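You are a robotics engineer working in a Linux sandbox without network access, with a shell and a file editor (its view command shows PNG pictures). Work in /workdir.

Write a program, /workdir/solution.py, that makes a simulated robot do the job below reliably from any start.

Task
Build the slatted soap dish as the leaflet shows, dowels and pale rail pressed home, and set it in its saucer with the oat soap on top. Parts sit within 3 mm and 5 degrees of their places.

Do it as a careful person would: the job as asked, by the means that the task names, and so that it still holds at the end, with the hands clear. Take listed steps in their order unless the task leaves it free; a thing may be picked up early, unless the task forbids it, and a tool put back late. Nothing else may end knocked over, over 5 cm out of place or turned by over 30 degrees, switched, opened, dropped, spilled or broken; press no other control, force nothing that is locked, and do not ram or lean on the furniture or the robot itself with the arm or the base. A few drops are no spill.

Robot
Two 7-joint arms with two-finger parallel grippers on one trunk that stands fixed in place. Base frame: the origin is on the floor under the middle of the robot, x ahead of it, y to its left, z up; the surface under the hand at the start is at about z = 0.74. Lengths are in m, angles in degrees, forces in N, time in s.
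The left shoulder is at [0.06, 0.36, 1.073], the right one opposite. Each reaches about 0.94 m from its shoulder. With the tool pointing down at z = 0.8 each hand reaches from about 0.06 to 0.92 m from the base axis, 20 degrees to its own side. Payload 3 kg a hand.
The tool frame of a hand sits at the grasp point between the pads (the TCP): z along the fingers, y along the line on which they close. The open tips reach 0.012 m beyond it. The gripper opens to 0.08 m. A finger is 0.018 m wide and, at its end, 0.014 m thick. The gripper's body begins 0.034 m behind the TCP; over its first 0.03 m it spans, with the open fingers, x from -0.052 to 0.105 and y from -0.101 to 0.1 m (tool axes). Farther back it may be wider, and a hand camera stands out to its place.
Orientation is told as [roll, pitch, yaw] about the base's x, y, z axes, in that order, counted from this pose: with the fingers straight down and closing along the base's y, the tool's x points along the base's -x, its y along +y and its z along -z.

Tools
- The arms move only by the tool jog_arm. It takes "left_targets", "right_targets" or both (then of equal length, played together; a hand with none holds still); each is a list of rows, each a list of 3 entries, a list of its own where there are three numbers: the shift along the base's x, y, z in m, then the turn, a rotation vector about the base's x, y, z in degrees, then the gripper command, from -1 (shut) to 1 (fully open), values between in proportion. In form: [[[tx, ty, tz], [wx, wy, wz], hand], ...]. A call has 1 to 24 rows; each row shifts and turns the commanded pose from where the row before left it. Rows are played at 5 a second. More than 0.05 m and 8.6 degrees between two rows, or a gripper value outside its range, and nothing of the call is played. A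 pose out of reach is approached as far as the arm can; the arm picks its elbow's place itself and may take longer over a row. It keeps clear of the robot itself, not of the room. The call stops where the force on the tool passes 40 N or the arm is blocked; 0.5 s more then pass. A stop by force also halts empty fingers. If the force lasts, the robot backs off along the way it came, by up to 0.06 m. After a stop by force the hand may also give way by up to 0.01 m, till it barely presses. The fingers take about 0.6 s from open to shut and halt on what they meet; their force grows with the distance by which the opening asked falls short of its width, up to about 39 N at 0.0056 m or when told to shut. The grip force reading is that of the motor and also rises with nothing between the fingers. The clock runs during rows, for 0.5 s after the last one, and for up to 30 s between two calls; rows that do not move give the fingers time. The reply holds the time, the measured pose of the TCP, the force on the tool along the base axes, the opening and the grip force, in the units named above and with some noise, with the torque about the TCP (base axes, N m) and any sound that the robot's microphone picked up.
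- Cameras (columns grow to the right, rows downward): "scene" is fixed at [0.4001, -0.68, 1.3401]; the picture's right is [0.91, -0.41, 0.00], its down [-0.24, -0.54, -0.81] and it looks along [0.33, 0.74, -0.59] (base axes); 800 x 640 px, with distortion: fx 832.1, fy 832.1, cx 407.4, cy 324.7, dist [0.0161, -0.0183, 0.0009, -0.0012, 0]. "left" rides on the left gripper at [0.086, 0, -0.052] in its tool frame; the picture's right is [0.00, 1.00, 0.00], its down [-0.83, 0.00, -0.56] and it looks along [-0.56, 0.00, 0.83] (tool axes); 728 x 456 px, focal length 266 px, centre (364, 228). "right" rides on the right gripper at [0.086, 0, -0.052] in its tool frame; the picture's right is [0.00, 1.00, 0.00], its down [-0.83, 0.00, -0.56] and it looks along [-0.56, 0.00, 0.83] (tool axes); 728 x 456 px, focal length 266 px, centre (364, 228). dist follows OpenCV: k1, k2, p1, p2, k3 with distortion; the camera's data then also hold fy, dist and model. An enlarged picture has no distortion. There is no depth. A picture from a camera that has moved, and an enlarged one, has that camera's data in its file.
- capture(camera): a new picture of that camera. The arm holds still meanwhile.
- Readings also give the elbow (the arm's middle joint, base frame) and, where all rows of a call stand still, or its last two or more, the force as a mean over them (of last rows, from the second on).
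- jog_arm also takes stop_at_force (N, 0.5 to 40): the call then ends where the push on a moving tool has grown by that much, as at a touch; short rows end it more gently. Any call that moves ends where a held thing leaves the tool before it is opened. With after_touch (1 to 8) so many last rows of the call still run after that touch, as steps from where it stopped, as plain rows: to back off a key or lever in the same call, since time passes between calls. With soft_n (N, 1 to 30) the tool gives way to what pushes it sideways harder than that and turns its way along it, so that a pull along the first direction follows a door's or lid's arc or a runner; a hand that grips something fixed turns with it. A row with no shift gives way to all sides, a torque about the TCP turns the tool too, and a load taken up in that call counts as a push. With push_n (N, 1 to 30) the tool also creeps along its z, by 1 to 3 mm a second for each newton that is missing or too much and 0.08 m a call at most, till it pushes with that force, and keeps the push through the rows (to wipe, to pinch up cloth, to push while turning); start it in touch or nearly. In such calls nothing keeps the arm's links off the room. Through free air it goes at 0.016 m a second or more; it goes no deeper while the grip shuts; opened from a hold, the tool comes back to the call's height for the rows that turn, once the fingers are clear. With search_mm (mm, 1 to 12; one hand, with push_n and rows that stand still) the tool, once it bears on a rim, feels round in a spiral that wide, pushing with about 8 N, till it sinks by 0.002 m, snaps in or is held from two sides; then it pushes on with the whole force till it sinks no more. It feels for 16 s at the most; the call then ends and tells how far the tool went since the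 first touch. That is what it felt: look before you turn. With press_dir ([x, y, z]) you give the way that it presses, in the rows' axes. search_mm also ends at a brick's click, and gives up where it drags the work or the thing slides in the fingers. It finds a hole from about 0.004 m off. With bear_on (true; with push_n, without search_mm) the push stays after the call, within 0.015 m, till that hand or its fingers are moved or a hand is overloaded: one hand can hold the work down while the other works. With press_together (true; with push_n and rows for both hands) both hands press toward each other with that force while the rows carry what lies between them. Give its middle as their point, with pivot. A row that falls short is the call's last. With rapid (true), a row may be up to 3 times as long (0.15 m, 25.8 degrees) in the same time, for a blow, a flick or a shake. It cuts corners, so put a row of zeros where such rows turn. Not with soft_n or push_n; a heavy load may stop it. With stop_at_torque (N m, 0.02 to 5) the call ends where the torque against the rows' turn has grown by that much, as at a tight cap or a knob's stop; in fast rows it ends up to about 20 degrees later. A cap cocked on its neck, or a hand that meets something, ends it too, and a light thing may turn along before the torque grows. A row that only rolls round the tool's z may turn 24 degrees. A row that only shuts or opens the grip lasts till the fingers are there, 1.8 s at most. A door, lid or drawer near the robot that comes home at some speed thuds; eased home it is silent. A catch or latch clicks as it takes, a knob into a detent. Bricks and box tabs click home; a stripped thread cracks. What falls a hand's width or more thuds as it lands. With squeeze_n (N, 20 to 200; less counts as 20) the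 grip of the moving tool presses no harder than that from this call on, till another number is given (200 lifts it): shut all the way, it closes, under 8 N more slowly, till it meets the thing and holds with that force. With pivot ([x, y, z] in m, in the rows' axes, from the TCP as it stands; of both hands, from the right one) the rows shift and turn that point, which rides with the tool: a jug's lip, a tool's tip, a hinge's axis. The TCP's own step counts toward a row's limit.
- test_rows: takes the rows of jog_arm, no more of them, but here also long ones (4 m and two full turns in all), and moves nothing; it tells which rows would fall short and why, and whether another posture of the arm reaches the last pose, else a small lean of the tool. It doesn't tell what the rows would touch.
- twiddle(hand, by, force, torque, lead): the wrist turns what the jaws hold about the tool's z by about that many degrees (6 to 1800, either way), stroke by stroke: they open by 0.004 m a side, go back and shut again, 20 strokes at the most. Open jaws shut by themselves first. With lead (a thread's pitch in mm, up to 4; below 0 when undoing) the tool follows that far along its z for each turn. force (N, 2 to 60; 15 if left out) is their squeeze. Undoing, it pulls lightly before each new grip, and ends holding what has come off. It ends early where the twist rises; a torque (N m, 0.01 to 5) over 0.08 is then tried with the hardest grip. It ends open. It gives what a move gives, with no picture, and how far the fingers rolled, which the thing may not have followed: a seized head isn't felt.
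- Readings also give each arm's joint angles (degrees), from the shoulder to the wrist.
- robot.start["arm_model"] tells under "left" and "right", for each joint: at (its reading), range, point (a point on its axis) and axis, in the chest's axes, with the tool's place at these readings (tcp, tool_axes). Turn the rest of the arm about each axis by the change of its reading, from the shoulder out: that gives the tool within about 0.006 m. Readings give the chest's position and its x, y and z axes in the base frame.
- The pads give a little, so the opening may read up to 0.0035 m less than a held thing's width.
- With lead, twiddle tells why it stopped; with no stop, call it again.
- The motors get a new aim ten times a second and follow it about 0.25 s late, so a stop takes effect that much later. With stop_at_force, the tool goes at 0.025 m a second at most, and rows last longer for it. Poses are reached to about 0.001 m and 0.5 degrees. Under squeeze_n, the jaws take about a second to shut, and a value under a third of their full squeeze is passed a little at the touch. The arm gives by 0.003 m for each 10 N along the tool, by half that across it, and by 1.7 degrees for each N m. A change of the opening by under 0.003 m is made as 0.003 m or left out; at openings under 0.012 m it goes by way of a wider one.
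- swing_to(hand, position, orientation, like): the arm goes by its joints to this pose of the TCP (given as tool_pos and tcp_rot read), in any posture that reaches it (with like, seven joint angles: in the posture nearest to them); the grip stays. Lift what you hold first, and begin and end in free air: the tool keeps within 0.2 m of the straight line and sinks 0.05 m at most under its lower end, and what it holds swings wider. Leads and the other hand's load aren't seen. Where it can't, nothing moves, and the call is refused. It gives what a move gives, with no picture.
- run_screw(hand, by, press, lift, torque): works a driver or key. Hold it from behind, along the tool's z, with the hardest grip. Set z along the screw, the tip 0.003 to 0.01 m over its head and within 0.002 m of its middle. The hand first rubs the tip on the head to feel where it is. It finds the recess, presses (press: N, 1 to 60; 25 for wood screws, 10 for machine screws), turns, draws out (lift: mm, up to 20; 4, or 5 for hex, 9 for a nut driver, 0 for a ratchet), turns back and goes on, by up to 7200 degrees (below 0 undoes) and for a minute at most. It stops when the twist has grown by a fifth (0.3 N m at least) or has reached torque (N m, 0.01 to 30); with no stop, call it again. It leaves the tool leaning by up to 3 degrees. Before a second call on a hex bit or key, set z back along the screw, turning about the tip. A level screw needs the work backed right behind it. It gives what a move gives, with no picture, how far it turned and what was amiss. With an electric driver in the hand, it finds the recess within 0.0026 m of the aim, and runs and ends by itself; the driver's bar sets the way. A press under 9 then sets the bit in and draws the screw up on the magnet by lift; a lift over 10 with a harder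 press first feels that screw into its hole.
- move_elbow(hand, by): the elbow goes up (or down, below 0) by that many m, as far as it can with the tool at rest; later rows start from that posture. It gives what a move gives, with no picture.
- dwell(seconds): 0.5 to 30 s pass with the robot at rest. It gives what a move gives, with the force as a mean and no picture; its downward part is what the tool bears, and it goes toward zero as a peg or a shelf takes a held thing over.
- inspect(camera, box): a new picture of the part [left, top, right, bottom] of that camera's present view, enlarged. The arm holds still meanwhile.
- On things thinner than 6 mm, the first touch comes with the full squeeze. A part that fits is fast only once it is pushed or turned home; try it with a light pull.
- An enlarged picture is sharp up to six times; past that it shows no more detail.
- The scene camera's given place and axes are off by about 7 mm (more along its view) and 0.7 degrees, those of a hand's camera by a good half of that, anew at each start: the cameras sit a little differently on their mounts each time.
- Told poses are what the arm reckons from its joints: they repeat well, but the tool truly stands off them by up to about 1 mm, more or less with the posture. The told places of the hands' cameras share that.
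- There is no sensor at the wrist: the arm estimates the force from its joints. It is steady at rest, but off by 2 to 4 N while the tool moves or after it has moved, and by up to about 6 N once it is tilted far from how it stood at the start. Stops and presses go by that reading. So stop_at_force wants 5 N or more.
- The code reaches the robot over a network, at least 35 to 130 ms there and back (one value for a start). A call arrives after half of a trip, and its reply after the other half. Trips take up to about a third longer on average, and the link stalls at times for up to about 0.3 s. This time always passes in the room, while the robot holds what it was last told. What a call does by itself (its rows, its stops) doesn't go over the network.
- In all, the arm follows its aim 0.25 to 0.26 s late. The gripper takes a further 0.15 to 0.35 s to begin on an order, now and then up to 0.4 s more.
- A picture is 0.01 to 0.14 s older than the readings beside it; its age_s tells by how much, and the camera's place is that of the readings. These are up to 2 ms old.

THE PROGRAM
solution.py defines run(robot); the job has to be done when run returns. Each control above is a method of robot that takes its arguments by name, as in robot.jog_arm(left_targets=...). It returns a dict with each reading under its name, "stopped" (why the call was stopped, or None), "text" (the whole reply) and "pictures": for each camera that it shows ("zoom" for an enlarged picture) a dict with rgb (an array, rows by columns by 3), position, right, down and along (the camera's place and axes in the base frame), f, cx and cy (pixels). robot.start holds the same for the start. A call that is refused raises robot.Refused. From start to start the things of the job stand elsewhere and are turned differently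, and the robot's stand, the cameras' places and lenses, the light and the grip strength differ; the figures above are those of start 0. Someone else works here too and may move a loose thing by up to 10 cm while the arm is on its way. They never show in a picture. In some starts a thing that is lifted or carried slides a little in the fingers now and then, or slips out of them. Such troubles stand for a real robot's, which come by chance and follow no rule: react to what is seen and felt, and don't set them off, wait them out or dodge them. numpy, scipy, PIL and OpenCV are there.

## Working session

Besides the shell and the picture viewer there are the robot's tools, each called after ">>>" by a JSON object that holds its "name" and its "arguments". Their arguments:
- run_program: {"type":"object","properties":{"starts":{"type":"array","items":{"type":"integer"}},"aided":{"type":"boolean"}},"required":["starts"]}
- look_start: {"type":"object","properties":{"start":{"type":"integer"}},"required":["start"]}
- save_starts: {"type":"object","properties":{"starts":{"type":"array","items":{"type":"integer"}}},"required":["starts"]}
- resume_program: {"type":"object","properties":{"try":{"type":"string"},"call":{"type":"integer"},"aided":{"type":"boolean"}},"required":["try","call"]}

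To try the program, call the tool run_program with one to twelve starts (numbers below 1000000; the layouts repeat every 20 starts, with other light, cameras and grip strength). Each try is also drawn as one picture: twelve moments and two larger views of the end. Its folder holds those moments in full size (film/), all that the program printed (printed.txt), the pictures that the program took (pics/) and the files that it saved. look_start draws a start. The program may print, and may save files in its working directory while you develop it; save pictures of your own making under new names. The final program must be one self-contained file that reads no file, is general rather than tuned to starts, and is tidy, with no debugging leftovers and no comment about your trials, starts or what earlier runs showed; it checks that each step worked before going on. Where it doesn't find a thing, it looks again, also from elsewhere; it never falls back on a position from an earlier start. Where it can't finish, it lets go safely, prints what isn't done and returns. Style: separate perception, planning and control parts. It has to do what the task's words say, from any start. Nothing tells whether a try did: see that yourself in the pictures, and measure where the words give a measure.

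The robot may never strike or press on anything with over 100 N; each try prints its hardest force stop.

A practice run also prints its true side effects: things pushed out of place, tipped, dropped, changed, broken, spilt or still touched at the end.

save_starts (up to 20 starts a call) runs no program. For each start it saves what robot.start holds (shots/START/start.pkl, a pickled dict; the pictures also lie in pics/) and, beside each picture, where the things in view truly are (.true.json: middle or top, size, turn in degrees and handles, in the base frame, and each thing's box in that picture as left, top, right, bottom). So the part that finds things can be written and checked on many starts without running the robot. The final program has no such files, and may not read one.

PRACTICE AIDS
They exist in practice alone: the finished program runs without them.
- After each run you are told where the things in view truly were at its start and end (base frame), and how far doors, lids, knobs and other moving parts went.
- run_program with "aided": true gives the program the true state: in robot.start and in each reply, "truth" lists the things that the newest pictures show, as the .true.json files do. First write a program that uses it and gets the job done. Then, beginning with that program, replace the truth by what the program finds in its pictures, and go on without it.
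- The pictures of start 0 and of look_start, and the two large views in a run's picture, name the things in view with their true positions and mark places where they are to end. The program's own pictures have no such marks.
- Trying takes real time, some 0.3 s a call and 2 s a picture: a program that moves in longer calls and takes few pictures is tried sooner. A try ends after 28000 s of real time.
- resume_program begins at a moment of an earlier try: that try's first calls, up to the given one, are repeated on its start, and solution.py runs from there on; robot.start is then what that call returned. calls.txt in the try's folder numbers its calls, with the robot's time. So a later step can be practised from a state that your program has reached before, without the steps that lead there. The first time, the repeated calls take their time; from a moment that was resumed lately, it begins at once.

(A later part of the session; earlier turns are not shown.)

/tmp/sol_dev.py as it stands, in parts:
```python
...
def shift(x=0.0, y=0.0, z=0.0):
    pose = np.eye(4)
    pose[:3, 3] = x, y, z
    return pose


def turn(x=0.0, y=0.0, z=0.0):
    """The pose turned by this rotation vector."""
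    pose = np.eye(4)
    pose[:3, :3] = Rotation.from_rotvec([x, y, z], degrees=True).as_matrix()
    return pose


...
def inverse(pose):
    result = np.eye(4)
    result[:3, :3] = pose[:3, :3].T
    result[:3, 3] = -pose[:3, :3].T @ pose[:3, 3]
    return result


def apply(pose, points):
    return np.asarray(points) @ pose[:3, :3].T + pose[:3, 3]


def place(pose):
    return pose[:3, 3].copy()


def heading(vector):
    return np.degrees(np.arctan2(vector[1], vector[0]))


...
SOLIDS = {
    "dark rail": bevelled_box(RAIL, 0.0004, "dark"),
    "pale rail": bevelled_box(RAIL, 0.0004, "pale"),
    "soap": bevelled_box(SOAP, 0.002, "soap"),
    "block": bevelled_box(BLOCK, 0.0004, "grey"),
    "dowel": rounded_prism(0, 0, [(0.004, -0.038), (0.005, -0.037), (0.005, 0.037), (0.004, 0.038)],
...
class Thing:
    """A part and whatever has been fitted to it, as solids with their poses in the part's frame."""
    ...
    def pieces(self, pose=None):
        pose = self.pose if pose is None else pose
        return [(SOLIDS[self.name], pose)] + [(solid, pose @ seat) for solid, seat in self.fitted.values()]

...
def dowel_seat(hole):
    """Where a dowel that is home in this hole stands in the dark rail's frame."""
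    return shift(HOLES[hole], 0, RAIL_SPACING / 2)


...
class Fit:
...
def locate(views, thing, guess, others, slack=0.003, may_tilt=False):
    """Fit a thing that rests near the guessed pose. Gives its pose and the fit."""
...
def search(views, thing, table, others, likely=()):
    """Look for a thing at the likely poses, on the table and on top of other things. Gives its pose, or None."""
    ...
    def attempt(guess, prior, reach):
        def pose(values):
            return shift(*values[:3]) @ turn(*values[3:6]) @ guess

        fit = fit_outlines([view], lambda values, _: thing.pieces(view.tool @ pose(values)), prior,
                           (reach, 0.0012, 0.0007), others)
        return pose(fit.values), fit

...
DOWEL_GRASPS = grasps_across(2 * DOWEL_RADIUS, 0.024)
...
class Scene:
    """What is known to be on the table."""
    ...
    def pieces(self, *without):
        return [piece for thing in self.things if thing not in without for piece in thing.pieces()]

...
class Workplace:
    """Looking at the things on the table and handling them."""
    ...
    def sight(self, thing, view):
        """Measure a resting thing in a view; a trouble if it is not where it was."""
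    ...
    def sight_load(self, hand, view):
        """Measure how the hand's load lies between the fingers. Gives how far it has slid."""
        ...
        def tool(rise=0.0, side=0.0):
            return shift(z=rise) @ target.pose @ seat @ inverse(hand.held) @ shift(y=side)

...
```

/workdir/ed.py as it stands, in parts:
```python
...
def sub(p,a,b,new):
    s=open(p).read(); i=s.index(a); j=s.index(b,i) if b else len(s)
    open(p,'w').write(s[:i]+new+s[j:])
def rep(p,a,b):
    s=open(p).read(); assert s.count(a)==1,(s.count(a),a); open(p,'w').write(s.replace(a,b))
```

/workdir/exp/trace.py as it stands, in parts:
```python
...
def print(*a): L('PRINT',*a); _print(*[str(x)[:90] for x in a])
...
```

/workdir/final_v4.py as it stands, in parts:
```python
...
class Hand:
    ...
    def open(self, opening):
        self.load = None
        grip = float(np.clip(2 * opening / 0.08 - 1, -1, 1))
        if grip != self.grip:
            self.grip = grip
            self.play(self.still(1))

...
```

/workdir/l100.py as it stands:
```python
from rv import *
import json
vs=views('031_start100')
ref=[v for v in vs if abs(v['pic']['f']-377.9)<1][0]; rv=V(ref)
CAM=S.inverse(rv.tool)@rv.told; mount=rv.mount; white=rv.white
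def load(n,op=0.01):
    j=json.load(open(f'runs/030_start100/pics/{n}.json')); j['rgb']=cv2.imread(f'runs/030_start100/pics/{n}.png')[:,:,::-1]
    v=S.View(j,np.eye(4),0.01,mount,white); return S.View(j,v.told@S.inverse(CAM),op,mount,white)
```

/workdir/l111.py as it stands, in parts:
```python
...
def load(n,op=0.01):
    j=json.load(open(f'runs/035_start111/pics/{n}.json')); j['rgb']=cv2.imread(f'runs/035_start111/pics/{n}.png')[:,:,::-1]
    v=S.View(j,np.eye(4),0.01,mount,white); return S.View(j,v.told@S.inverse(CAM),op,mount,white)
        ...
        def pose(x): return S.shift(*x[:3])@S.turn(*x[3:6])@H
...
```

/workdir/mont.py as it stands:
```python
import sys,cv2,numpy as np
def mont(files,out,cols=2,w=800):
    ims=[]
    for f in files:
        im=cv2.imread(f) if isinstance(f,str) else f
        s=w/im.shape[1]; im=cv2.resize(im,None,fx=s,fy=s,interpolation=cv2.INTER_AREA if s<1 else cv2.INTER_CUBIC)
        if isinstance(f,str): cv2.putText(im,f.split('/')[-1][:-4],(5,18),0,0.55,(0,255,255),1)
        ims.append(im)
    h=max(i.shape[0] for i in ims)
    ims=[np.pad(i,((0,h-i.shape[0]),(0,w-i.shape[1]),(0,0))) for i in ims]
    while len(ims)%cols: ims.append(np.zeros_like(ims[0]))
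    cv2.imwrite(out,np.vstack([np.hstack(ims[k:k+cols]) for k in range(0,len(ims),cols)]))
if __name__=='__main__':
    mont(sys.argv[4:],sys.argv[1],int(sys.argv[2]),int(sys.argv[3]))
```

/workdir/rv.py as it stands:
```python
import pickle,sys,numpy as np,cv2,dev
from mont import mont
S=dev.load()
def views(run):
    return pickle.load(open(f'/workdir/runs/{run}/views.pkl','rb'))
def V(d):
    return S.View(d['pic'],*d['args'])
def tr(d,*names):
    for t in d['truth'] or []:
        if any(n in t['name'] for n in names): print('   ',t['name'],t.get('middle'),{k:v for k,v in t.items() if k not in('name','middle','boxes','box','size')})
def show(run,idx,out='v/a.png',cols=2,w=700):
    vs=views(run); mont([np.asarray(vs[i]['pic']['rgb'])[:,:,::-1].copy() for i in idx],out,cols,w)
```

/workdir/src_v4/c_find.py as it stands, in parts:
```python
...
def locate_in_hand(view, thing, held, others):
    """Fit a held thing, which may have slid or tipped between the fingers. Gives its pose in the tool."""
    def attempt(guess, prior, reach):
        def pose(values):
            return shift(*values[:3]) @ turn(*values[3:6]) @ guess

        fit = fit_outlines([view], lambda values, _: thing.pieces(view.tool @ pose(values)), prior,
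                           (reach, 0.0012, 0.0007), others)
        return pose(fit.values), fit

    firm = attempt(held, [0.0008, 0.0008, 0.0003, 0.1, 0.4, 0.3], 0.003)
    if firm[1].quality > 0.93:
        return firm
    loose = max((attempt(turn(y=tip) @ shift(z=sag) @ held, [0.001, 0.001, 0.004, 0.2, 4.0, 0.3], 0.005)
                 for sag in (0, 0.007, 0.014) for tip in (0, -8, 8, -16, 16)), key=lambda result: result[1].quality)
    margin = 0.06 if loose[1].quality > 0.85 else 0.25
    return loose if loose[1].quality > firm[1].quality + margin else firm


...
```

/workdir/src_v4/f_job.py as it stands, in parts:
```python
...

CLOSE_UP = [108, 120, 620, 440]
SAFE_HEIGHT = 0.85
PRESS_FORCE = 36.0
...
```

```bash
cd /workdir && cat > t9.py <<'E'
from l111 import *
class H: pass
job=S.Workplace.__new__(S.Workplace)
fr=S.Thing('dark rail',S.shift(0.5394,0.171,0.7475)@S.turn(z=-104)); fr.fitted={5-i:(S.SOLIDS['dowel'],S.dowel_seat(5-i)) for i in range(2)}
d=S.Thing('dowel',None); h=H(); h.load=d; h.held=S.inverse(S.DOWEL_GRASPS[0].tool); h.side='left'
job.scene=S.Scene(None,[fr,d],None)
for n in ('133','135','149','152','164','166','198','200','202'):
    v=load(n+'_zoom'); job.sight_load(h,v)
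    try: job.sight(fr,v)
    except S.Trouble as e: print(e)
    q=S.locate([v],fr,fr.pose,d.pieces(),0.0005)[1].quality
    print(n,'tcp',(S.place(v.tool)*1e3).round(1),'foot',(S.place(h.held@S.shift(z=-0.038))*1e3).round(1),'mid',(S.place(h.held)*1e3).round(1),'rail',(S.place(fr.pose)[:2]*1e3).round(1),round(S.heading(fr.pose[:3,0]),1),round(q,2))
E
python3 t9.py
cat > solution.py <<'E'
def run(robot):
    s = robot.start
    print(s.get("left_tool_pos"), s.get("left_ft_force"), s.get("stopped"))
    r = robot.capture(camera="left")
    for t in r["truth"]:
        if "dark" in t["name"] or "dowel" in t["name"] and t["middle"][0] < 0.6:
            print(t["name"], t["middle"], t.get("turn"))
E
```

```text
133 tcp [556.6 157.3 847.7] foot [ 0.3 -0.4 62.2] mid [ 0.4 -0.5 24.2] rail [539.4 170.6] -104.0 0.96
135 tcp [556.6 156.1 823. ] foot [ 0.2 -0.4 62.3] mid [ 0.3 -0.5 24.3] rail [539.4 171. ] -104.0 0.82
149 tcp [556.9 156.3 847.1] foot [-0.4 -0.5 62.2] mid [-0.3 -0.5 24.2] rail [533.1 178.3] -103.1 0.82
152 tcp [550.9 164.9 822.1] foot [-0.5 -0.5 62.2] mid [-0.4 -0.5 24.2] rail [532.7 178.8] -103.0 0.79
164 tcp [551.2 165.5 846.4] foot [-3.3 -0.5 62.8] mid [-2.2 -0.5 24.8] rail [532.1 180.9] -102.8 0.87
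166 tcp [550.2 168.2 823.5] foot [-3.9 -0.4 63. ] mid [-2.6 -0.4 25. ] rail [532.  181.1] -102.9 0.81
198 tcp [553.8 172.9 847.3] foot [-7.9 -0.3 63. ] mid [-4.3 -0.4 25.2] rail [533.4 184.4] -102.7 0.93
200 tcp [551.8 173.3 848.5] foot [-7.9 -0.4 63. ] mid [-4.3 -0.4 25.2] rail [533.8 184.5] -102.7 0.91
202 tcp [551.6 172.8 823.6] foot [-7.9 -0.4 63. ] mid [-4.3 -0.4 25.2] rail [533.4 183.6] -102.7 0.92
```

>>> {"name": "resume_program", "arguments": {"try": "035_start111", "call": 116, "aided": true}}

```text
start 111: the program crashed; ended at 202 s after 1 calls; force stops 0; side effects: dish dowel is still touched; picture: runs/037_start111/film.png
truly, at the start (base frame, m): drip saucer middle [0.719, 0.14, 0.746], turned 177.0 degrees; dark rail middle [0.54, 0.172, 0.747], turned -104.0 degrees; oat soap middle [0.747, -0.139, 0.753], turned 66.0 degrees; slat dowel middle [0.657, 0.319, 0.783], turned 73.0 degrees; slat dowel middle [0.646, 0.28, 0.783], turned 73.0 degrees; slat dowel middle [0.696, 0.307, 0.783], turned 73.0 degrees; slat dowel middle [0.684, 0.269, 0.783], turned 73.0 degrees; slat dowel middle [0.734, 0.295, 0.783], turned 73.0 degrees; slat dowel middle [0.722, 0.257, 0.783], turned 73.0 degrees; pale rail middle [0.636, -0.079, 0.747], turned -140.0 degrees; dowel block middle [0.69, 0.288, 0.752], turned -107.0 degrees; rose lip balm middle [0.605, -0.282, 0.776], turned -125.0 degrees; honey lip balm middle [0.655, -0.282, 0.776], turned -25.0 degrees; mint lip balm middle [0.605, -0.328, 0.776], turned -75.0 degrees
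truly, at the end (base frame, m): drip saucer middle [0.719, 0.14, 0.746], turned 177.0 degrees; dark rail middle [0.533, 0.178, 0.747], turned -103.0 degrees; oat soap middle [0.747, -0.139, 0.753], turned 66.0 degrees; slat dowel middle [0.537, 0.162, 0.794], turned 26.0 degrees; slat dowel middle [0.522, 0.131, 0.784], turned 30.0 degrees; slat dowel middle [0.527, 0.15, 0.784], turned 29.0 degrees; pale rail middle [0.636, -0.079, 0.747], turned -140.0 degrees; dowel block middle [0.69, 0.288, 0.752], turned -107.0 degrees; leaflet middle [0.948, 0.128, 0.873], turned -84.0 degrees; mint lip balm middle [0.605, -0.328, 0.776], turned -75.0 degrees; cap board middle [0.595, -0.665, 0.746], turned -90.0 degrees; rose lip balm middle [0.605, -0.282, 0.776], turned -125.0 degrees; display stand middle [0.675, -0.49, 0.766], turned -90.0 degrees; mint lip balm middle [0.655, -0.328, 0.776], turned -150.0 degrees
[0.537, 0.1618, 0.818] [-1.1, -0.1, 0.0] None
Traceback (most recent call last):
  File "solution.py", line 7, in run
    print(t["name"], t["middle"], t.get("turn"))
                     ~^^^^^^^^^^
KeyError: 'middle'
```

```bash
cd /workdir && cat > solution.py <<'E'
def run(robot):
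    s = robot.start
    print(s.get("left_tool_pos"), s.get("left_tcp_rot"), s.get("left_ft_force"), s.get("stopped"))
    r = robot.inspect(camera="left", box=[264, 180, 464, 340])
    for t in r["truth"]:
        if "dark" in t["name"] or "slat" in t["name"]:
            print({k: v for k, v in t.items() if "box" not in k and k != "size"})
E
```

```text
(no output)
```

>>> {"name": "resume_program", "arguments": {"try": "035_start111", "call": 129, "aided": true}}

```text
start 111: the program ran to its end; ended at 220 s after 1 calls; force stops 0; side effects: dish dowel is still touched; picture: runs/038_start111/film.png
truly, at the start (base frame, m): drip saucer middle [0.719, 0.14, 0.746], turned 177.0 degrees; dark rail middle [0.54, 0.172, 0.747], turned -104.0 degrees; oat soap middle [0.747, -0.139, 0.753], turned 66.0 degrees; slat dowel middle [0.657, 0.319, 0.783], turned 73.0 degrees; slat dowel middle [0.646, 0.28, 0.783], turned 73.0 degrees; slat dowel middle [0.696, 0.307, 0.783], turned 73.0 degrees; slat dowel middle [0.684, 0.269, 0.783], turned 73.0 degrees; slat dowel middle [0.734, 0.295, 0.783], turned 73.0 degrees; slat dowel middle [0.722, 0.257, 0.783], turned 73.0 degrees; pale rail middle [0.636, -0.079, 0.747], turned -140.0 degrees; dowel block middle [0.69, 0.288, 0.752], turned -107.0 degrees; rose lip balm middle [0.605, -0.282, 0.776], turned -125.0 degrees; honey lip balm middle [0.655, -0.282, 0.776], turned -25.0 degrees; mint lip balm middle [0.605, -0.328, 0.776], turned -75.0 degrees
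truly, at the end (base frame, m): drip saucer middle [0.719, 0.14, 0.746], turned 177.0 degrees; dark rail middle [0.533, 0.178, 0.747], turned -103.0 degrees; oat soap middle [0.747, -0.139, 0.753], turned 66.0 degrees; slat dowel middle [0.531, 0.17, 0.796], turned 26.0 degrees; slat dowel middle [0.522, 0.131, 0.784], turned 30.0 degrees; pale rail middle [0.636, -0.079, 0.747], turned -140.0 degrees; dowel block middle [0.69, 0.288, 0.752], turned -107.0 degrees; leaflet middle [0.948, 0.128, 0.873], turned -84.0 degrees; mint lip balm middle [0.605, -0.328, 0.776], turned -75.0 degrees; cap board middle [0.595, -0.665, 0.746], turned -90.0 degrees; rose lip balm middle [0.605, -0.282, 0.776], turned -125.0 degrees; display stand middle [0.675, -0.49, 0.766], turned -90.0 degrees; mint lip balm middle [0.655, -0.328, 0.776], turned -150.0 degrees
[0.5308, 0.1699, 0.8206] [-0.1, 0.1, -102.9] [-1.0, -0.9, -0.1] None
{'name': 'dark rail', 'centre': [0.533, 0.178, 0.747], 'yaw': -103.0, 'tilt': 0, 'foot_top_z': [0.74, 0.755]}
{'name': 'slat dowel', 'centre': [0.531, 0.17, 0.796], 'yaw': 26.0, 'tilt': 0, 'foot_top_z': [0.758, 0.834]}
{'name': 'slat dowel', 'centre': [0.522, 0.131, 0.784], 'yaw': 30.0, 'tilt': 0, 'foot_top_z': [0.746, 0.822]}
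```

>>> {"name": "resume_program", "arguments": {"try": "035_start111", "call": 133, "aided": true}}

```text
start 111: the program ran to its end; ended at 224 s after 1 calls; force stops 0; side effects: dish dowel is still touched; picture: runs/039_start111/film.png
truly, at the start (base frame, m): drip saucer middle [0.719, 0.14, 0.746], turned 177.0 degrees; dark rail middle [0.54, 0.172, 0.747], turned -104.0 degrees; oat soap middle [0.747, -0.139, 0.753], turned 66.0 degrees; slat dowel middle [0.657, 0.319, 0.783], turned 73.0 degrees; slat dowel middle [0.646, 0.28, 0.783], turned 73.0 degrees; slat dowel middle [0.696, 0.307, 0.783], turned 73.0 degrees; slat dowel middle [0.684, 0.269, 0.783], turned 73.0 degrees; slat dowel middle [0.734, 0.295, 0.783], turned 73.0 degrees; slat dowel middle [0.722, 0.257, 0.783], turned 73.0 degrees; pale rail middle [0.636, -0.079, 0.747], turned -140.0 degrees; dowel block middle [0.69, 0.288, 0.752], turned -107.0 degrees; rose lip balm middle [0.605, -0.282, 0.776], turned -125.0 degrees; honey lip balm middle [0.655, -0.282, 0.776], turned -25.0 degrees; mint lip balm middle [0.605, -0.328, 0.776], turned -75.0 degrees
truly, at the end (base frame, m): drip saucer middle [0.719, 0.14, 0.746], turned 177.0 degrees; dark rail middle [0.533, 0.181, 0.747], turned -103.0 degrees; oat soap middle [0.747, -0.139, 0.753], turned 66.0 degrees; slat dowel middle [0.531, 0.168, 0.793], turned 19.0 degrees; slat dowel middle [0.522, 0.133, 0.784], turned 30.0 degrees; slat dowel middle [0.526, 0.152, 0.784], turned 29.0 degrees; pale rail middle [0.636, -0.079, 0.747], turned -140.0 degrees; dowel block middle [0.69, 0.288, 0.752], turned -107.0 degrees; leaflet middle [0.948, 0.128, 0.873], turned -84.0 degrees; mint lip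 balm middle [0.605, -0.328, 0.776], turned -75.0 degrees; cap board middle [0.595, -0.665, 0.746], turned -90.0 degrees; rose lip balm middle [0.605, -0.282, 0.776], turned -125.0 degrees; display stand middle [0.675, -0.49, 0.766], turned -90.0 degrees; mint lip balm middle [0.655, -0.328, 0.776], turned -150.0 degrees
[0.5315, 0.1695, 0.8174] [-0.1, 0.1, -102.9] [-3.6, 1.9, 11.9] None
{'name': 'dark rail', 'centre': [0.533, 0.181, 0.747], 'yaw': -103.0, 'tilt': 0, 'foot_top_z': [0.74, 0.755]}
{'name': 'slat dowel', 'centre': [0.531, 0.168, 0.793], 'yaw': 19.0, 'tilt': 3, 'foot_top_z': [0.755, 0.831]}
{'name': 'slat dowel', 'centre': [0.522, 0.133, 0.784], 'yaw': 30.0, 'tilt': 0, 'foot_top_z': [0.746, 0.822]}
{'name': 'slat dowel', 'centre': [0.526, 0.152, 0.784], 'yaw': 29.0, 'tilt': 1, 'foot_top_z': [0.746, 0.822]}
```

```bash
cd /workdir && cp final_v4.py solution.py && ls -d runs/*/views.pkl | sed 's/runs\///; s/_start.*//' | sort | uniq -c | tr '\n' ' '; python3 - <<'E'
import pickle,glob
for r in ('024','025','026','027','028','029','036'):
    fs=sorted(glob.glob(f'/workdir/runs/{r}_*/views.pkl'))
    if fs:
        v=pickle.load(open(fs[0],'rb')); print(r,len(fs),v[-1]['truth'] is not None)
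E
grep -E "in hand dowel|locate dark" runs/036_start111/trace.txt | head -12 | cut -c1-170
```

```text
      1 012       1 013       1 014      10 015       1 016       1 017       4 018       4 019       2 020      11 021       4 022       4 024       6 025      10 026      10 027       8 028       4 029       2 031       1 036 024 4 True
025 6 True
026 10 True
027 10 True
028 8 True
029 4 True
036 1 True
[47 112s]   in hand dowel v 15 [ 0.5 -0.4 24.1] d [-0.2 -0.4 -0.  -0.1  0.   0. ] q 1.0 seen 0.84
[47 112s]   locate dark rail v 15 [0.5396 0.1713 0.7475] -103.5 d [-0.5 -0.3  0.1] q 1.0 seen 0.5
[49 114s]   in hand dowel v 16 [ 0.5 -0.1 24.2] d [-0.   0.3  0.1 -0.  -0.1  0. ] q 1.0 seen 0.84
[49 114s]   locate dark rail v 16 [0.5394 0.1711 0.7475] -103.4 d [-0.1 -0.3  0.1] q 0.97 seen 0.53
[73 146s]   in hand dowel v 18 [ 0.1 -0.4 23.8] d [-0.5 -0.3 -0.1 -0.  -0.  -0. ] q 1.0 seen 0.83
[73 146s]   locate dark rail v 18 [0.5397 0.1706 0.7475] -103.2 d [ 0.3 -0.4  0.2] q 0.95 seen 0.79
[75 149s]   in hand dowel v 19 [ 0.2 -0.3 23.9] d [ 0.2  0.1  0.1 -0.   0.  -0. ] q 1.0 seen 0.83
[75 149s]   locate dark rail v 19 [0.5398 0.1708 0.7475] -103.3 d [ 0.1  0.1 -0.1] q 0.9 seen 0.76
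[105 188s]   in hand dowel v 21 [ 0.3 -0.4 24.2] d [-0.  -0.8  0.1 -0.  -0.1 -0. ] q 1.0 seen 0.84
[105 188s]   locate dark rail v 21 [0.5418 0.1713 0.7475] -103.1 d [2.  0.6 0.2] q 0.99 seen 0.84
[107 190s]   in hand dowel v 22 [ 0.4 -0.4 24.3] d [ 0.  -0.1  0.1 -0.  -0.1 -0. ] q 1.0 seen 0.84
[107 190s]   locate dark rail v 22 [0.542  0.1717 0.7475] -103.3 d [ 0.2  0.4 -0.2] q 0.85 seen 0.71
```

```bash
cd /workdir && cat > t10.py <<'E'
# aim error along the rail (toward the camera is +), from aided runs, at the last look before each dowel press
from rv import *
import glob,re
rows=[]
for d in sorted(glob.glob('runs/0[12]*_start*')+glob.glob('runs/036*')):
    try: T=open(d+'/trace.txt').read().split('\n'); vs=pickle.load(open(d+'/views.pkl','rb'))
    except Exception: continue
    if int(d[5:8])<21 or not vs or vs[-1]['truth'] is None: continue
    k=0; last=None
    for i,l in enumerate(T):
        m=re.search(r'in hand dowel v (\d+) \[([^\]]*)\]',l)
        if m and 'locate dark rail' in T[i+1]:
            m2=re.search(r'v \d+ \[([^\]]*)\] (\S+)',T[i+1]); last=(int(m.group(1)),np.array(m.group(2).split(),float)/1e3,np.array(m2.group(1).split(),float),float(m2.group(2)))
        if '  press' in l and last:
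            n,held,rail,yaw=last; last=None; v=vs[n]; tool=v['args'][0]
            tr=v['truth']; R=[t for t in tr if t['name']=='dark rail']; Ds=[t for t in tr if t['name']=='slat dowel']
            snapped='S' in l.split('press')[1]; short=float(l.split()[-1].split(':')[0])
            if R and Ds and abs(tool[2,3]-0.823)<0.004:
                D=min(Ds,key=lambda t:np.linalg.norm(np.array(t['centre'])-tool[:3,3]))
                ax=tool[:3,0]; de=S.apply(tool,held)-D['centre']; re_=rail-R[0]['centre']
                rows.append(dict(d=d,n=n,k=k,de=de@ax*1e3,dz=de[2]*1e3,re=re_@ax*1e3,short=short,held=held,rail=rail,yaw=yaw,D=np.array(D['centre']),R=np.array(R[0]['centre']),tilt=D['tilt']))
            if snapped or short<7.3: k+=1
        if 'leans' in l: break
pickle.dump(rows,open('v/rows.pkl','wb'))
print(len(rows))
for k in range(6):
    r=[x for x in rows if x['k']==k and x['tilt']==0]; e=np.array([x['re']-x['de'] for x in r])
    print(k+1,len(r),'dowel %.2f±%.2f rail %.2f±%.2f aim %.2f±%.2f max %.1f %.1f'%(np.mean([x['de'] for x in r]),np.std([x['de'] for x in r]),np.mean([x['re'] for x in r]),np.std([x['re'] for x in r]),e.mean(),e.std(),e.min(),e.max()),'misses',[(x['d'][5:],round(x['re']-x['de'],1)) for x in r if x['short']>7.3])
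E
python3 t10.py
```

```text
316
1 51 dowel -0.16±0.69 rail -0.20±0.89 aim -0.04±0.59 max -1.4 1.2 misses [('025_start4', np.float64(-0.9))]
2 45 dowel -0.21±0.68 rail -0.04±0.82 aim 0.17±0.47 max -1.2 1.2 misses [('025_start13', np.float64(0.7))]
3 43 dowel -0.15±0.51 rail -0.07±1.13 aim 0.08±1.04 max -3.3 2.6 misses [('021_start10', np.float64(-0.0)), ('021_start9', np.float64(-1.6)), ('025_start9', np.float64(-3.3)), ('026_start25', np.float64(2.6))]
4 44 dowel -0.22±0.65 rail -0.05±0.60 aim 0.17±0.48 max -0.7 1.4 misses []
5 41 dowel -0.18±0.69 rail -0.08±0.73 aim 0.10±0.48 max -1.0 1.1 misses [('026_start29', np.float64(-0.0))]
6 42 dowel -0.23±0.68 rail -0.03±0.71 aim 0.21±0.42 max -0.8 0.9 misses []
```

```bash
cd /workdir && cat ed.py && python3 - <<'E'
from ed import *
rep(F,"CLOSE_UP = [108, 120, 620, 440]\n","CLOSE_UP = [76, 56, 652, 416]       # takes in a held dowel and, over any hole, one end of the rail\n")
rep(C,"""    if firm[1].quality > 0.93:
        return firm
""","""    if firm[1].quality > 0.93 and abs(firm[1].values[4]) > 0.8:     # a firm fit takes part of a tip for a shift
        tipped = attempt(held, [0.0004, 0.0008, 0.002, 0.1, 4.0, 0.3], 0.005)
        return tipped if tipped[1].quality > 0.93 else firm
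    if firm[1].quality > 0.93:
        return firm
""")
E
diff -r src src_v4; python3 t9.py | cut -c1-150
cat > t11.py <<'E'
from l100 import *
import glob,os
class H: pass
job=S.Workplace.__new__(S.Workplace)
d=S.Thing('dowel',None); h=H(); h.load=d; h.held=S.inverse(S.DOWEL_GRASPS[0].tool); h.side='left'
job.scene=S.Scene(None,[d],None)
names=[os.path.basename(f)[:-4] for f in sorted(glob.glob('runs/030_start100/pics/*zoom.png'))][4:13]
for n in names:
    v=load(n); job.sight_load(h,v)
    print(n,'foot',(S.place(h.held@S.shift(z=-0.038))*1e3).round(1),'mid',(S.place(h.held)*1e3).round(1),'tip',round(np.degrees(np.arcsin(h.held[0,2])),1))
E
python3 t11.py
```

```text
A,B,C,D,E_,F=['/workdir/src/'+n for n in ('a_geometry.py','b_view.py','c_find.py','d_plan.py','e_control.py','f_job.py')]
def sub(p,a,b,new):
    s=open(p).read(); i=s.index(a); j=s.index(b,i) if b else len(s)
    open(p,'w').write(s[:i]+new+s[j:])
def rep(p,a,b):
    s=open(p).read(); assert s.count(a)==1,(s.count(a),a); open(p,'w').write(s.replace(a,b))
diff -r src/c_find.py src_v4/c_find.py
132,134d131
<     if firm[1].quality > 0.93 and abs(firm[1].values[4]) > 0.8:     # a firm fit takes part of a tip for a shift
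<         tipped = attempt(held, [0.0004, 0.0008, 0.002, 0.1, 4.0, 0.3], 0.005)
<         return tipped if tipped[1].quality > 0.93 else firm
diff -r src/f_job.py src_v4/f_job.py
7c7
< CLOSE_UP = [76, 56, 652, 416]       # takes in a held dowel and, over any hole, one end of the rail
---
> CLOSE_UP = [108, 120, 620, 440]
133 tcp [556.6 157.3 847.7] foot [ 0.3 -0.4 62.2] mid [ 0.4 -0.5 24.2] rail [539.4 170.6] -104.0 0.96
135 tcp [556.6 156.1 823. ] foot [ 0.2 -0.4 62.3] mid [ 0.3 -0.5 24.3] rail [539.4 171. ] -104.0 0.82
149 tcp [556.9 156.3 847.1] foot [-0.4 -0.5 62.2] mid [-0.3 -0.5 24.2] rail [533.1 178.3] -103.1 0.82
152 tcp [550.9 164.9 822.1] foot [-0.5 -0.5 62.2] mid [-0.4 -0.5 24.2] rail [532.7 178.8] -103.0 0.79
164 tcp [551.2 165.5 846.4] foot [-3.4 -0.4 62.3] mid [-1.5 -0.4 24.3] rail [532.1 180.9] -102.8 0.87
166 tcp [550.2 168.2 823.5] foot [-3.5 -0.4 62.3] mid [-1.6 -0.4 24.4] rail [532.  181.1] -102.9 0.81
198 tcp [553.8 172.9 847.3] foot [-7.2 -0.4 62.1] mid [-3.1 -0.4 24.3] rail [533.4 184.4] -102.7 0.93
200 tcp [551.8 173.3 848.5] foot [-7.2 -0.4 62.2] mid [-3.1 -0.4 24.4] rail [533.8 184.5] -102.7 0.91
202 tcp [551.6 172.8 823.6] foot [-7.2 -0.4 62.2] mid [-3.1 -0.4 24.4] rail [533.4 183.6] -102.7 0.92
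135_zoom foot [-0.1 -0.3 62. ] mid [-0.2 -0.2 24. ] tip -0.0
137_zoom foot [-0.1 -0.2 62. ] mid [-0.2 -0.2 24. ] tip -0.1
151_zoom foot [-2.8 -0.1 61.8] mid [-1.2 -0.1 23.8] tip 2.3
153_zoom foot [-2.8 -0.1 61.8] mid [-1.3 -0.1 23.9] tip 2.3
170_zoom foot [-6.  -0.1 61.7] mid [-2.6 -0.1 23.8] tip 5.2
173_zoom foot [-6.1 -0.  61.7] mid [-2.7 -0.1 23.9] tip 5.2
206_zoom foot [-9.3 -0.  61.2] mid [-3.9 -0.1 23.6] tip 8.1
208_zoom foot [-9.4  0.  61.2] mid [-4.  -0.1 23.6] tip 8.1
256_zoom foot [-0.9  0.1 62.4] mid [-0.9 -0.  24.4] tip 0.0
```

```bash
cd /workdir && python3 - <<'E'
from ed import *
sub(C,"    if firm[1].quality > 0.93 and abs(","    loose = max(","""    if firm[1].quality > 0.93:
        if abs(firm[1].values[4]) < 0.8:
            return firm
        tipped = attempt(held, [0.0004, 0.0008, 0.002, 0.1, 4.0, 0.3], 0.005)   # the firm fit takes a tip for a shift
        return tipped if tipped[1].quality > 0.93 else firm
""")
E
sed -n 118,145p src/c_find.py; awk 'length>120' src/*.py; ./mk.sh
```

```text
    return found


def locate_in_hand(view, thing, held, others):
    """Fit a held thing, which may have slid or tipped between the fingers. Gives its pose in the tool."""
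    def attempt(guess, prior, reach):
        def pose(values):
            return shift(*values[:3]) @ turn(*values[3:6]) @ guess

        fit = fit_outlines([view], lambda values, _: thing.pieces(view.tool @ pose(values)), prior,
                           (reach, 0.0012, 0.0007), others)
        return pose(fit.values), fit

    firm = attempt(held, [0.0008, 0.0008, 0.0003, 0.1, 0.4, 0.3], 0.003)
    if firm[1].quality > 0.93:
        if abs(firm[1].values[4]) < 0.8:
            return firm
        tipped = attempt(held, [0.0004, 0.0008, 0.002, 0.1, 4.0, 0.3], 0.005)   # the firm fit takes a tip for a shift
        return tipped if tipped[1].quality > 0.93 else firm
    loose = max((attempt(turn(y=tip) @ shift(z=sag) @ held, [0.001, 0.001, 0.004, 0.2, 4.0, 0.3], 0.005)
                 for sag in (0, 0.007, 0.014) for tip in (0, -8, 8, -16, 16)), key=lambda result: result[1].quality)
    margin = 0.06 if loose[1].quality > 0.85 else 0.25
    return loose if loose[1].quality > firm[1].quality + margin else firm


def calibrate(views, things, shift_spread, turn_spread):
    """Fit how the camera sits on its hand, together with the poses of the things in its views."""
    start = views[0].mount.copy()
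1813 solution.py
```

>>> {"name": "run_program", "arguments": {"starts": [9,10,25,29,4,13,100,111], "aided": true}}

```text
start 9: the program ran to its end; ended at 649 s after 391 calls; force stops 0; side effects: none; picture: runs/040_start9/film.png
truly, at the start (base frame, m): drip saucer middle [0.567, -0.049, 0.746], turned -97.0 degrees; dark rail middle [0.401, 0.155, 0.747], turned 98.0 degrees; oat soap middle [0.356, -0.097, 0.753], turned 116.0 degrees; slat dowel middle [0.489, 0.249, 0.783], turned 86.0 degrees; slat dowel middle [0.486, 0.209, 0.783], turned 86.0 degrees; slat dowel middle [0.529, 0.246, 0.783], turned 86.0 degrees; slat dowel middle [0.526, 0.206, 0.783], turned 86.0 degrees; slat dowel middle [0.569, 0.244, 0.783], turned 86.0 degrees; slat dowel middle [0.566, 0.204, 0.783], turned 86.0 degrees; pale rail middle [0.527, -0.223, 0.747], turned 108.0 degrees; dowel block middle [0.528, 0.226, 0.752], turned -94.0 degrees; leaflet middle [0.792, -0.032, 0.873], turned -101.0 degrees; honey lip balm middle [0.555, -0.382, 0.776], turned -100.0 degrees; honey lip balm middle [0.505, -0.382, 0.776], turned -25.0 degrees; rose lip balm middle [0.455, -0.382, 0.776], turned -125.0 degrees; rose lip balm middle [0.555, -0.428, 0.776], turned -50.0 degrees
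truly, at the end (base frame, m): drip saucer middle [0.567, -0.049, 0.746], turned -97.0 degrees; dark rail middle [0.604, -0.054, 0.758], turned -97.0 degrees; oat soap middle [0.567, -0.049, 0.775], turned 83.0 degrees; slat dowel middle [0.571, -0.02, 0.757], turned -96.0 degrees; slat dowel middle [0.573, -0.001, 0.757], turned -97.0 degrees; slat dowel middle [0.566, -0.059, 0.757], turned -97.0 degrees; slat dowel middle [0.569, -0.04, 0.757], turned -97.0 degrees; slat dowel middle [0.562, -0.098, 0.757], turned -97.0 degrees; slat dowel middle [0.564, -0.078, 0.757], turned -97.0 degrees; pale rail middle [0.531, -0.045, 0.758], turned -97.0 degrees; mint lip balm middle [0.455, -0.428, 0.776], turned -75.0 degrees; rose lip balm middle [0.455, -0.382, 0.776], turned -125.0 degrees; mint lip balm middle [0.505, -0.428, 0.776], turned -150.0 degrees; honey lip balm middle [0.505, -0.382, 0.776], turned -25.0 degrees; rose lip balm middle [0.555, -0.428, 0.776], turned -50.0 degrees; display stand middle [0.525, -0.59, 0.766], turned -90.0 degrees
fit dowel 6: the dowel slipped out of the left hand
lay the soap on the dish: the soap is not where it was
The dish is built and lies in its saucer with the soap.

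start 10: the program ran to its end; ended at 499 s after 336 calls; force stops 0; side effects: none; picture: runs/040_start10/film.png
truly, at the start (base frame, m): drip saucer middle [0.648, -0.227, 0.746], turned 9.0 degrees; dark rail middle [0.508, -0.015, 0.747], turned 35.0 degrees; oat soap middle [0.462, -0.199, 0.753], turned 160.0 degrees; slat dowel middle [0.535, 0.175, 0.783], turned 84.0 degrees; slat dowel middle [0.531, 0.135, 0.783], turned 84.0 degrees; slat dowel middle [0.575, 0.171, 0.783], turned 84.0 degrees; slat dowel middle [0.571, 0.131, 0.783], turned 84.0 degrees; slat dowel middle [0.615, 0.167, 0.783], turned 84.0 degrees; slat dowel middle [0.611, 0.127, 0.783], turned 84.0 degrees; pale rail middle [0.678, -0.059, 0.747], turned 1.0 degrees; rose lip balm middle [0.555, -0.382, 0.776], turned -125.0 degrees; honey lip balm middle [0.605, -0.382, 0.776], turned -25.0 degrees; mint lip balm middle [0.555, -0.428, 0.776], turned -75.0 degrees; dowel block middle [0.573, 0.151, 0.752], turned -96.0 degrees; mint lip balm middle [0.605, -0.428, 0.776], turned -150.0 degrees; honey lip balm middle [0.655, -0.382, 0.776], turned -100.0 degrees
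truly, at the end (base frame, m): drip saucer middle [0.648, -0.227, 0.746], turned 9.0 degrees; dark rail middle [0.643, -0.191, 0.757], turned 9.0 degrees; oat soap middle [0.648, -0.227, 0.775], turned -172.0 degrees; slat dowel middle [0.658, -0.226, 0.757], turned 8.0 degrees; slat dowel middle [0.6, -0.235, 0.757], turned 8.0 degrees; slat dowel middle [0.677, -0.223, 0.757], turned 8.0 degrees; slat dowel middle [0.619, -0.232, 0.757], turned 8.0 degrees; slat dowel middle [0.696, -0.22, 0.757], turned 9.0 degrees; slat dowel middle [0.639, -0.229, 0.757], turned 9.0 degrees; pale rail middle [0.654, -0.264, 0.757], turned 9.0 degrees; mint lip balm middle [0.555, -0.428, 0.776], turned -75.0 degrees; rose lip balm middle [0.555, -0.382, 0.776], turned -125.0 degrees; mint lip balm middle [0.605, -0.428, 0.776], turned -150.0 degrees; honey lip balm middle [0.605, -0.382, 0.776], turned -25.0 degrees; pouring block middle [0.605, -0.405, 0.75], turned -90.0 degrees; display stand middle [0.625, -0.59, 0.766], turned -90.0 degrees
The dish is built and lies in its saucer with the soap.

start 25: the program ran to its end; ended at 551 s after 360 calls; force stops 0; side effects: none; picture: runs/040_start25/film.png
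truly, at the start (base frame, m): drip saucer middle [0.587, -0.054, 0.746], turned 39.0 degrees; dark rail middle [0.411, 0.005, 0.747], turned -22.0 degrees; oat soap middle [0.601, -0.26, 0.753], turned -122.0 degrees; slat dowel middle [0.397, 0.122, 0.783], turned 91.0 degrees; slat dowel middle [0.398, 0.082, 0.783], turned 91.0 degrees; slat dowel middle [0.437, 0.123, 0.783], turned 91.0 degrees; slat dowel middle [0.438, 0.083, 0.783], turned 91.0 degrees; slat dowel middle [0.477, 0.123, 0.783], turned 91.0 degrees; slat dowel middle [0.478, 0.083, 0.783], turned 91.0 degrees; pale rail middle [0.408, -0.17, 0.747], turned 40.0 degrees; honey lip balm middle [0.605, -0.382, 0.776], turned -100.0 degrees; honey lip balm middle [0.555, -0.382, 0.776], turned -25.0 degrees; rose lip balm middle [0.505, -0.382, 0.776], turned -125.0 degrees; dowel block middle [0.437, 0.103, 0.752], turned -89.0 degrees; rose lip balm middle [0.605, -0.428, 0.776], turned -50.0 degrees; mint lip balm middle [0.555, -0.428, 0.776], turned -150.0 degrees
truly, at the end (base frame, m): drip saucer middle [0.587, -0.054, 0.746], turned 39.0 degrees; dark rail middle [0.61, -0.083, 0.758], turned 39.0 degrees; oat soap middle [0.587, -0.055, 0.775], turned -141.0 degrees; slat dowel middle [0.594, -0.048, 0.757], turned -140.0 degrees; slat dowel middle [0.549, -0.085, 0.758], turned -141.0 degrees; slat dowel middle [0.61, -0.036, 0.757], turned -140.0 degrees; slat dowel middle [0.564, -0.073, 0.758], turned -141.0 degrees; slat dowel middle [0.625, -0.024, 0.757], turned -141.0 degrees; slat dowel middle [0.579, -0.06, 0.758], turned -141.0 degrees; pale rail middle [0.564, -0.026, 0.758], turned -141.0 degrees; mint lip balm middle [0.505, -0.428, 0.776], turned -75.0 degrees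; rose lip balm middle [0.505, -0.382, 0.776], turned -125.0 degrees; mint lip balm middle [0.555, -0.428, 0.776], turned -150.0 degrees; honey lip balm middle [0.555, -0.382, 0.776], turned -25.0 degrees; pouring block middle [0.555, -0.405, 0.75], turned -90.0 degrees; rose lip balm middle [0.605, -0.428, 0.776], turned -50.0 degrees
The dish is built and lies in its saucer with the soap.

start 29: the program ran to its end; ended at 507 s after 355 calls; force stops 0; side effects: none; picture: runs/040_start29/film.png
truly, at the start (base frame, m): drip saucer middle [0.567, -0.049, 0.746], turned -97.0 degrees; dark rail middle [0.401, 0.155, 0.747], turned 98.0 degrees; oat soap middle [0.356, -0.097, 0.753], turned 116.0 degrees; slat dowel middle [0.489, 0.249, 0.783], turned 86.0 degrees; slat dowel middle [0.486, 0.209, 0.783], turned 86.0 degrees; slat dowel middle [0.529, 0.246, 0.783], turned 86.0 degrees; slat dowel middle [0.526, 0.206, 0.783], turned 86.0 degrees; slat dowel middle [0.569, 0.244, 0.783], turned 86.0 degrees; slat dowel middle [0.566, 0.204, 0.783], turned 86.0 degrees; pale rail middle [0.527, -0.223, 0.747], turned 108.0 degrees; dowel block middle [0.528, 0.226, 0.752], turned -94.0 degrees; leaflet middle [0.792, -0.032, 0.873], turned -101.0 degrees; honey lip balm middle [0.555, -0.382, 0.776], turned -100.0 degrees; rose lip balm middle [0.555, -0.428, 0.776], turned -50.0 degrees
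truly, at the end (base frame, m): drip saucer middle [0.567, -0.049, 0.746], turned -97.0 degrees; dark rail middle [0.604, -0.053, 0.758], turned -97.0 degrees; oat soap middle [0.568, -0.048, 0.775], turned 83.0 degrees; slat dowel middle [0.572, -0.02, 0.757], turned -96.0 degrees; slat dowel middle [0.574, -0.001, 0.757], turned -97.0 degrees; slat dowel middle [0.567, -0.059, 0.757], turned -96.0 degrees; slat dowel middle [0.569, -0.039, 0.757], turned -96.0 degrees; slat dowel middle [0.562, -0.098, 0.757], turned -97.0 degrees; slat dowel middle [0.565, -0.078, 0.757], turned -97.0 degrees; pale rail middle [0.532, -0.045, 0.758], turned -97.0 degrees; mint lip balm middle [0.455, -0.428, 0.776], turned -75.0 degrees; rose lip balm middle [0.455, -0.382, 0.776], turned -125.0 degrees; mint lip balm middle [0.505, -0.428, 0.776], turned -150.0 degrees; honey lip balm middle [0.505, -0.382, 0.776], turned -25.0 degrees; rose lip balm middle [0.555, -0.428, 0.776], turned -50.0 degrees; display stand middle [0.525, -0.59, 0.766], turned -90.0 degrees
The dish is built and lies in its saucer with the soap.

start 4: the program ran to its end; ended at 639 s after 399 calls; force stops 0; side effects: none; picture: runs/040_start4/film.png
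truly, at the start (base frame, m): drip saucer middle [0.683, -0.033, 0.746], turned -78.0 degrees; dark rail middle [0.494, -0.02, 0.747], turned 2.0 degrees; oat soap middle [0.561, -0.157, 0.753], turned 92.0 degrees; slat dowel middle [0.66, 0.189, 0.783], turned 67.0 degrees; slat dowel middle [0.645, 0.153, 0.783], turned 67.0 degrees; slat dowel middle [0.697, 0.174, 0.783], turned 67.0 degrees; slat dowel middle [0.681, 0.137, 0.783], turned 67.0 degrees; slat dowel middle [0.734, 0.158, 0.783], turned 67.0 degrees; slat dowel middle [0.718, 0.121, 0.783], turned 67.0 degrees; pale rail middle [0.488, -0.304, 0.747], turned 9.0 degrees; dowel block middle [0.689, 0.155, 0.752], turned -113.0 degrees; honey lip balm middle [0.605, -0.432, 0.776], turned -25.0 degrees; rose lip balm middle [0.555, -0.432, 0.776], turned -125.0 degrees; honey lip balm middle [0.655, -0.432, 0.776], turned -100.0 degrees; mint lip balm middle [0.605, -0.478, 0.776], turned -150.0 degrees; mint lip balm middle [0.555, -0.478, 0.776], turned -75.0 degrees
truly, at the end (base frame, m): drip saucer middle [0.683, -0.033, 0.746], turned -78.0 degrees; dark rail middle [0.719, -0.025, 0.757], turned 101.0 degrees; oat soap middle [0.683, -0.032, 0.775], turned 101.0 degrees; slat dowel middle [0.685, -0.042, 0.757], turned 101.0 degrees; slat dowel middle [0.673, 0.015, 0.757], turned 101.0 degrees; slat dowel middle [0.689, -0.061, 0.757], turned 101.0 degrees; slat dowel middle [0.677, -0.004, 0.757], turned 101.0 degrees; slat dowel middle [0.692, -0.08, 0.757], turned 101.0 degrees; slat dowel middle [0.681, -0.023, 0.757], turned 101.0 degrees; pale rail middle [0.647, -0.04, 0.757], turned 101.0 degrees; mint lip balm middle [0.555, -0.478, 0.776], turned -75.0 degrees; rose lip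 balm middle [0.555, -0.432, 0.776], turned -125.0 degrees; mint lip balm middle [0.605, -0.478, 0.776], turned -150.0 degrees; honey lip balm middle [0.605, -0.432, 0.776], turned -25.0 degrees; pouring block middle [0.605, -0.455, 0.75], turned -90.0 degrees; rose lip balm middle [0.655, -0.478, 0.776], turned -50.0 degrees
fit dowel 2: the dowel slipped out of the left hand
lay the soap on the dish: the soap came to rest on something
The dish is built and lies in its saucer with the soap.

start 13: the program ran to its end; ended at 499 s after 327 calls; force stops 0; side effects: none; picture: runs/040_start13/film.png
truly, at the start (base frame, m): drip saucer middle [0.632, -0.092, 0.746], turned -119.0 degrees; dark rail middle [0.476, -0.239, 0.747], turned -9.0 degrees; oat soap middle [0.619, -0.293, 0.753], turned -62.0 degrees; slat dowel middle [0.386, 0.023, 0.783], turned 118.0 degrees; slat dowel middle [0.405, -0.013, 0.783], turned 118.0 degrees; slat dowel middle [0.422, 0.041, 0.783], turned 118.0 degrees; slat dowel middle [0.44, 0.006, 0.783], turned 118.0 degrees; slat dowel middle [0.457, 0.06, 0.783], turned 118.0 degrees; slat dowel middle [0.476, 0.025, 0.783], turned 118.0 degrees; pale rail middle [0.445, -0.355, 0.747], turned 36.0 degrees; rose lip balm middle [0.505, -0.482, 0.776], turned -125.0 degrees; honey lip balm middle [0.555, -0.482, 0.776], turned -25.0 degrees; mint lip balm middle [0.505, -0.528, 0.776], turned -75.0 degrees; honey lip balm middle [0.605, -0.482, 0.776], turned -100.0 degrees; leaflet middle [0.861, -0.071, 0.873], turned -97.0 degrees; mint lip balm middle [0.555, -0.528, 0.776], turned -150.0 degrees
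truly, at the end (base frame, m): drip saucer middle [0.632, -0.092, 0.746], turned -119.0 degrees; dark rail middle [0.665, -0.11, 0.757], turned 61.0 degrees; oat soap middle [0.633, -0.092, 0.775], turned -120.0 degrees; slat dowel middle [0.628, -0.1, 0.757], turned 56.0 degrees; slat dowel middle [0.657, -0.049, 0.757], turned 60.0 degrees; slat dowel middle [0.618, -0.117, 0.757], turned 54.0 degrees; slat dowel middle [0.647, -0.066, 0.757], turned 60.0 degrees; slat dowel middle [0.609, -0.134, 0.757], turned -119.0 degrees; slat dowel middle [0.638, -0.083, 0.757], turned 60.0 degrees; pale rail middle [0.601, -0.074, 0.757], turned 61.0 degrees; rose lip balm middle [0.505, -0.482, 0.776], turned -125.0 degrees; mint lip balm middle [0.505, -0.528, 0.776], turned -75.0 degrees; honey lip balm middle [0.555, -0.482, 0.776], turned -25.0 degrees; mint lip balm middle [0.555, -0.528, 0.776], turned -150.0 degrees; pouring block middle [0.555, -0.505, 0.75], turned -90.0 degrees; honey lip balm middle [0.605, -0.482, 0.776], turned -100.0 degrees
The dish is built and lies in its saucer with the soap.

start 100: the program ran to its end; ended at 562 s after 379 calls; force stops 0; side effects: none; picture: runs/040_start100/film.png
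truly, at the start (base frame, m): drip saucer middle [0.709, -0.082, 0.746], turned -97.0 degrees; dark rail middle [0.507, -0.008, 0.747], turned 131.0 degrees; oat soap middle [0.706, -0.255, 0.753], turned 127.0 degrees; slat dowel middle [0.605, 0.112, 0.783], turned 103.0 degrees; slat dowel middle [0.613, 0.073, 0.783], turned 103.0 degrees; slat dowel middle [0.644, 0.121, 0.783], turned 103.0 degrees; slat dowel middle [0.652, 0.082, 0.783], turned 103.0 degrees; slat dowel middle [0.683, 0.13, 0.783], turned 103.0 degrees; slat dowel middle [0.692, 0.091, 0.783], turned 103.0 degrees; pale rail middle [0.571, -0.235, 0.747], turned 12.0 degrees; rose lip balm middle [0.555, -0.482, 0.776], turned -125.0 degrees; honey lip balm middle [0.605, -0.482, 0.776], turned -25.0 degrees; dowel block middle [0.648, 0.102, 0.752], turned -77.0 degrees; honey lip balm middle [0.655, -0.482, 0.776], turned -100.0 degrees; mint lip balm middle [0.555, -0.528, 0.776], turned -75.0 degrees; mint lip balm middle [0.605, -0.528, 0.776], turned -150.0 degrees
truly, at the end (base frame, m): drip saucer middle [0.71, -0.082, 0.746], turned -97.0 degrees; dark rail middle [0.746, -0.086, 0.758], turned -97.0 degrees; oat soap middle [0.709, -0.082, 0.775], turned 83.0 degrees; slat dowel middle [0.714, -0.053, 0.757], turned -97.0 degrees; slat dowel middle [0.716, -0.033, 0.757], turned -97.0 degrees; slat dowel middle [0.709, -0.092, 0.757], turned -97.0 degrees; slat dowel middle [0.711, -0.072, 0.757], turned -97.0 degrees; slat dowel middle [0.704, -0.13, 0.757], turned -97.0 degrees; slat dowel middle [0.706, -0.111, 0.757], turned -97.0 degrees; pale rail middle [0.674, -0.077, 0.758], turned -97.0 degrees; rose lip balm middle [0.555, -0.482, 0.776], turned -125.0 degrees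; mint lip balm middle [0.555, -0.528, 0.776], turned -75.0 degrees; honey lip balm middle [0.605, -0.482, 0.776], turned -25.0 degrees; mint lip balm middle [0.605, -0.528, 0.776], turned -150.0 degrees; pouring block middle [0.605, -0.505, 0.75], turned -90.0 degrees; honey lip balm middle [0.655, -0.482, 0.776], turned -100.0 degrees
The dish is built and lies in its saucer with the soap.

start 111: the program ran to its end; ended at 609 s after 393 calls; force stops 0; side effects: none; picture: runs/040_start111/film.png
truly, at the start (base frame, m): drip saucer middle [0.719, 0.14, 0.746], turned 177.0 degrees; dark rail middle [0.54, 0.172, 0.747], turned -104.0 degrees; oat soap middle [0.747, -0.139, 0.753], turned 66.0 degrees; slat dowel middle [0.657, 0.319, 0.783], turned 73.0 degrees; slat dowel middle [0.646, 0.28, 0.783], turned 73.0 degrees; slat dowel middle [0.696, 0.307, 0.783], turned 73.0 degrees; slat dowel middle [0.684, 0.269, 0.783], turned 73.0 degrees; slat dowel middle [0.734, 0.295, 0.783], turned 73.0 degrees; slat dowel middle [0.722, 0.257, 0.783], turned 73.0 degrees; pale rail middle [0.636, -0.079, 0.747], turned -140.0 degrees; dowel block middle [0.69, 0.288, 0.752], turned -107.0 degrees; rose lip balm middle [0.605, -0.282, 0.776], turned -125.0 degrees; honey lip balm middle [0.655, -0.282, 0.776], turned -25.0 degrees; mint lip balm middle [0.605, -0.328, 0.776], turned -75.0 degrees
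truly, at the end (base frame, m): drip saucer middle [0.719, 0.14, 0.746], turned 177.0 degrees; dark rail middle [0.722, 0.177, 0.758], turned 177.0 degrees; oat soap middle [0.719, 0.139, 0.775], turned 177.0 degrees; slat dowel middle [0.71, 0.141, 0.757], turned -3.0 degrees; slat dowel middle [0.671, 0.143, 0.757], turned -3.0 degrees; slat dowel middle [0.749, 0.138, 0.757], turned -3.0 degrees; slat dowel middle [0.69, 0.142, 0.757], turned -3.0 degrees; slat dowel middle [0.768, 0.137, 0.757], turned -4.0 degrees; slat dowel middle [0.729, 0.139, 0.757], turned -3.0 degrees; pale rail middle [0.717, 0.103, 0.758], turned 177.0 degrees; mint lip balm middle [0.605, -0.328, 0.776], turned -75.0 degrees; cap board middle [0.595, -0.665, 0.746], turned -90.0 degrees; rose lip balm middle [0.605, -0.282, 0.776], turned -125.0 degrees; display stand middle [0.675, -0.49, 0.766], turned -90.0 degrees; mint lip balm middle [0.655, -0.328, 0.776], turned -150.0 degrees
The dish is built and lies in its saucer with the soap.
```

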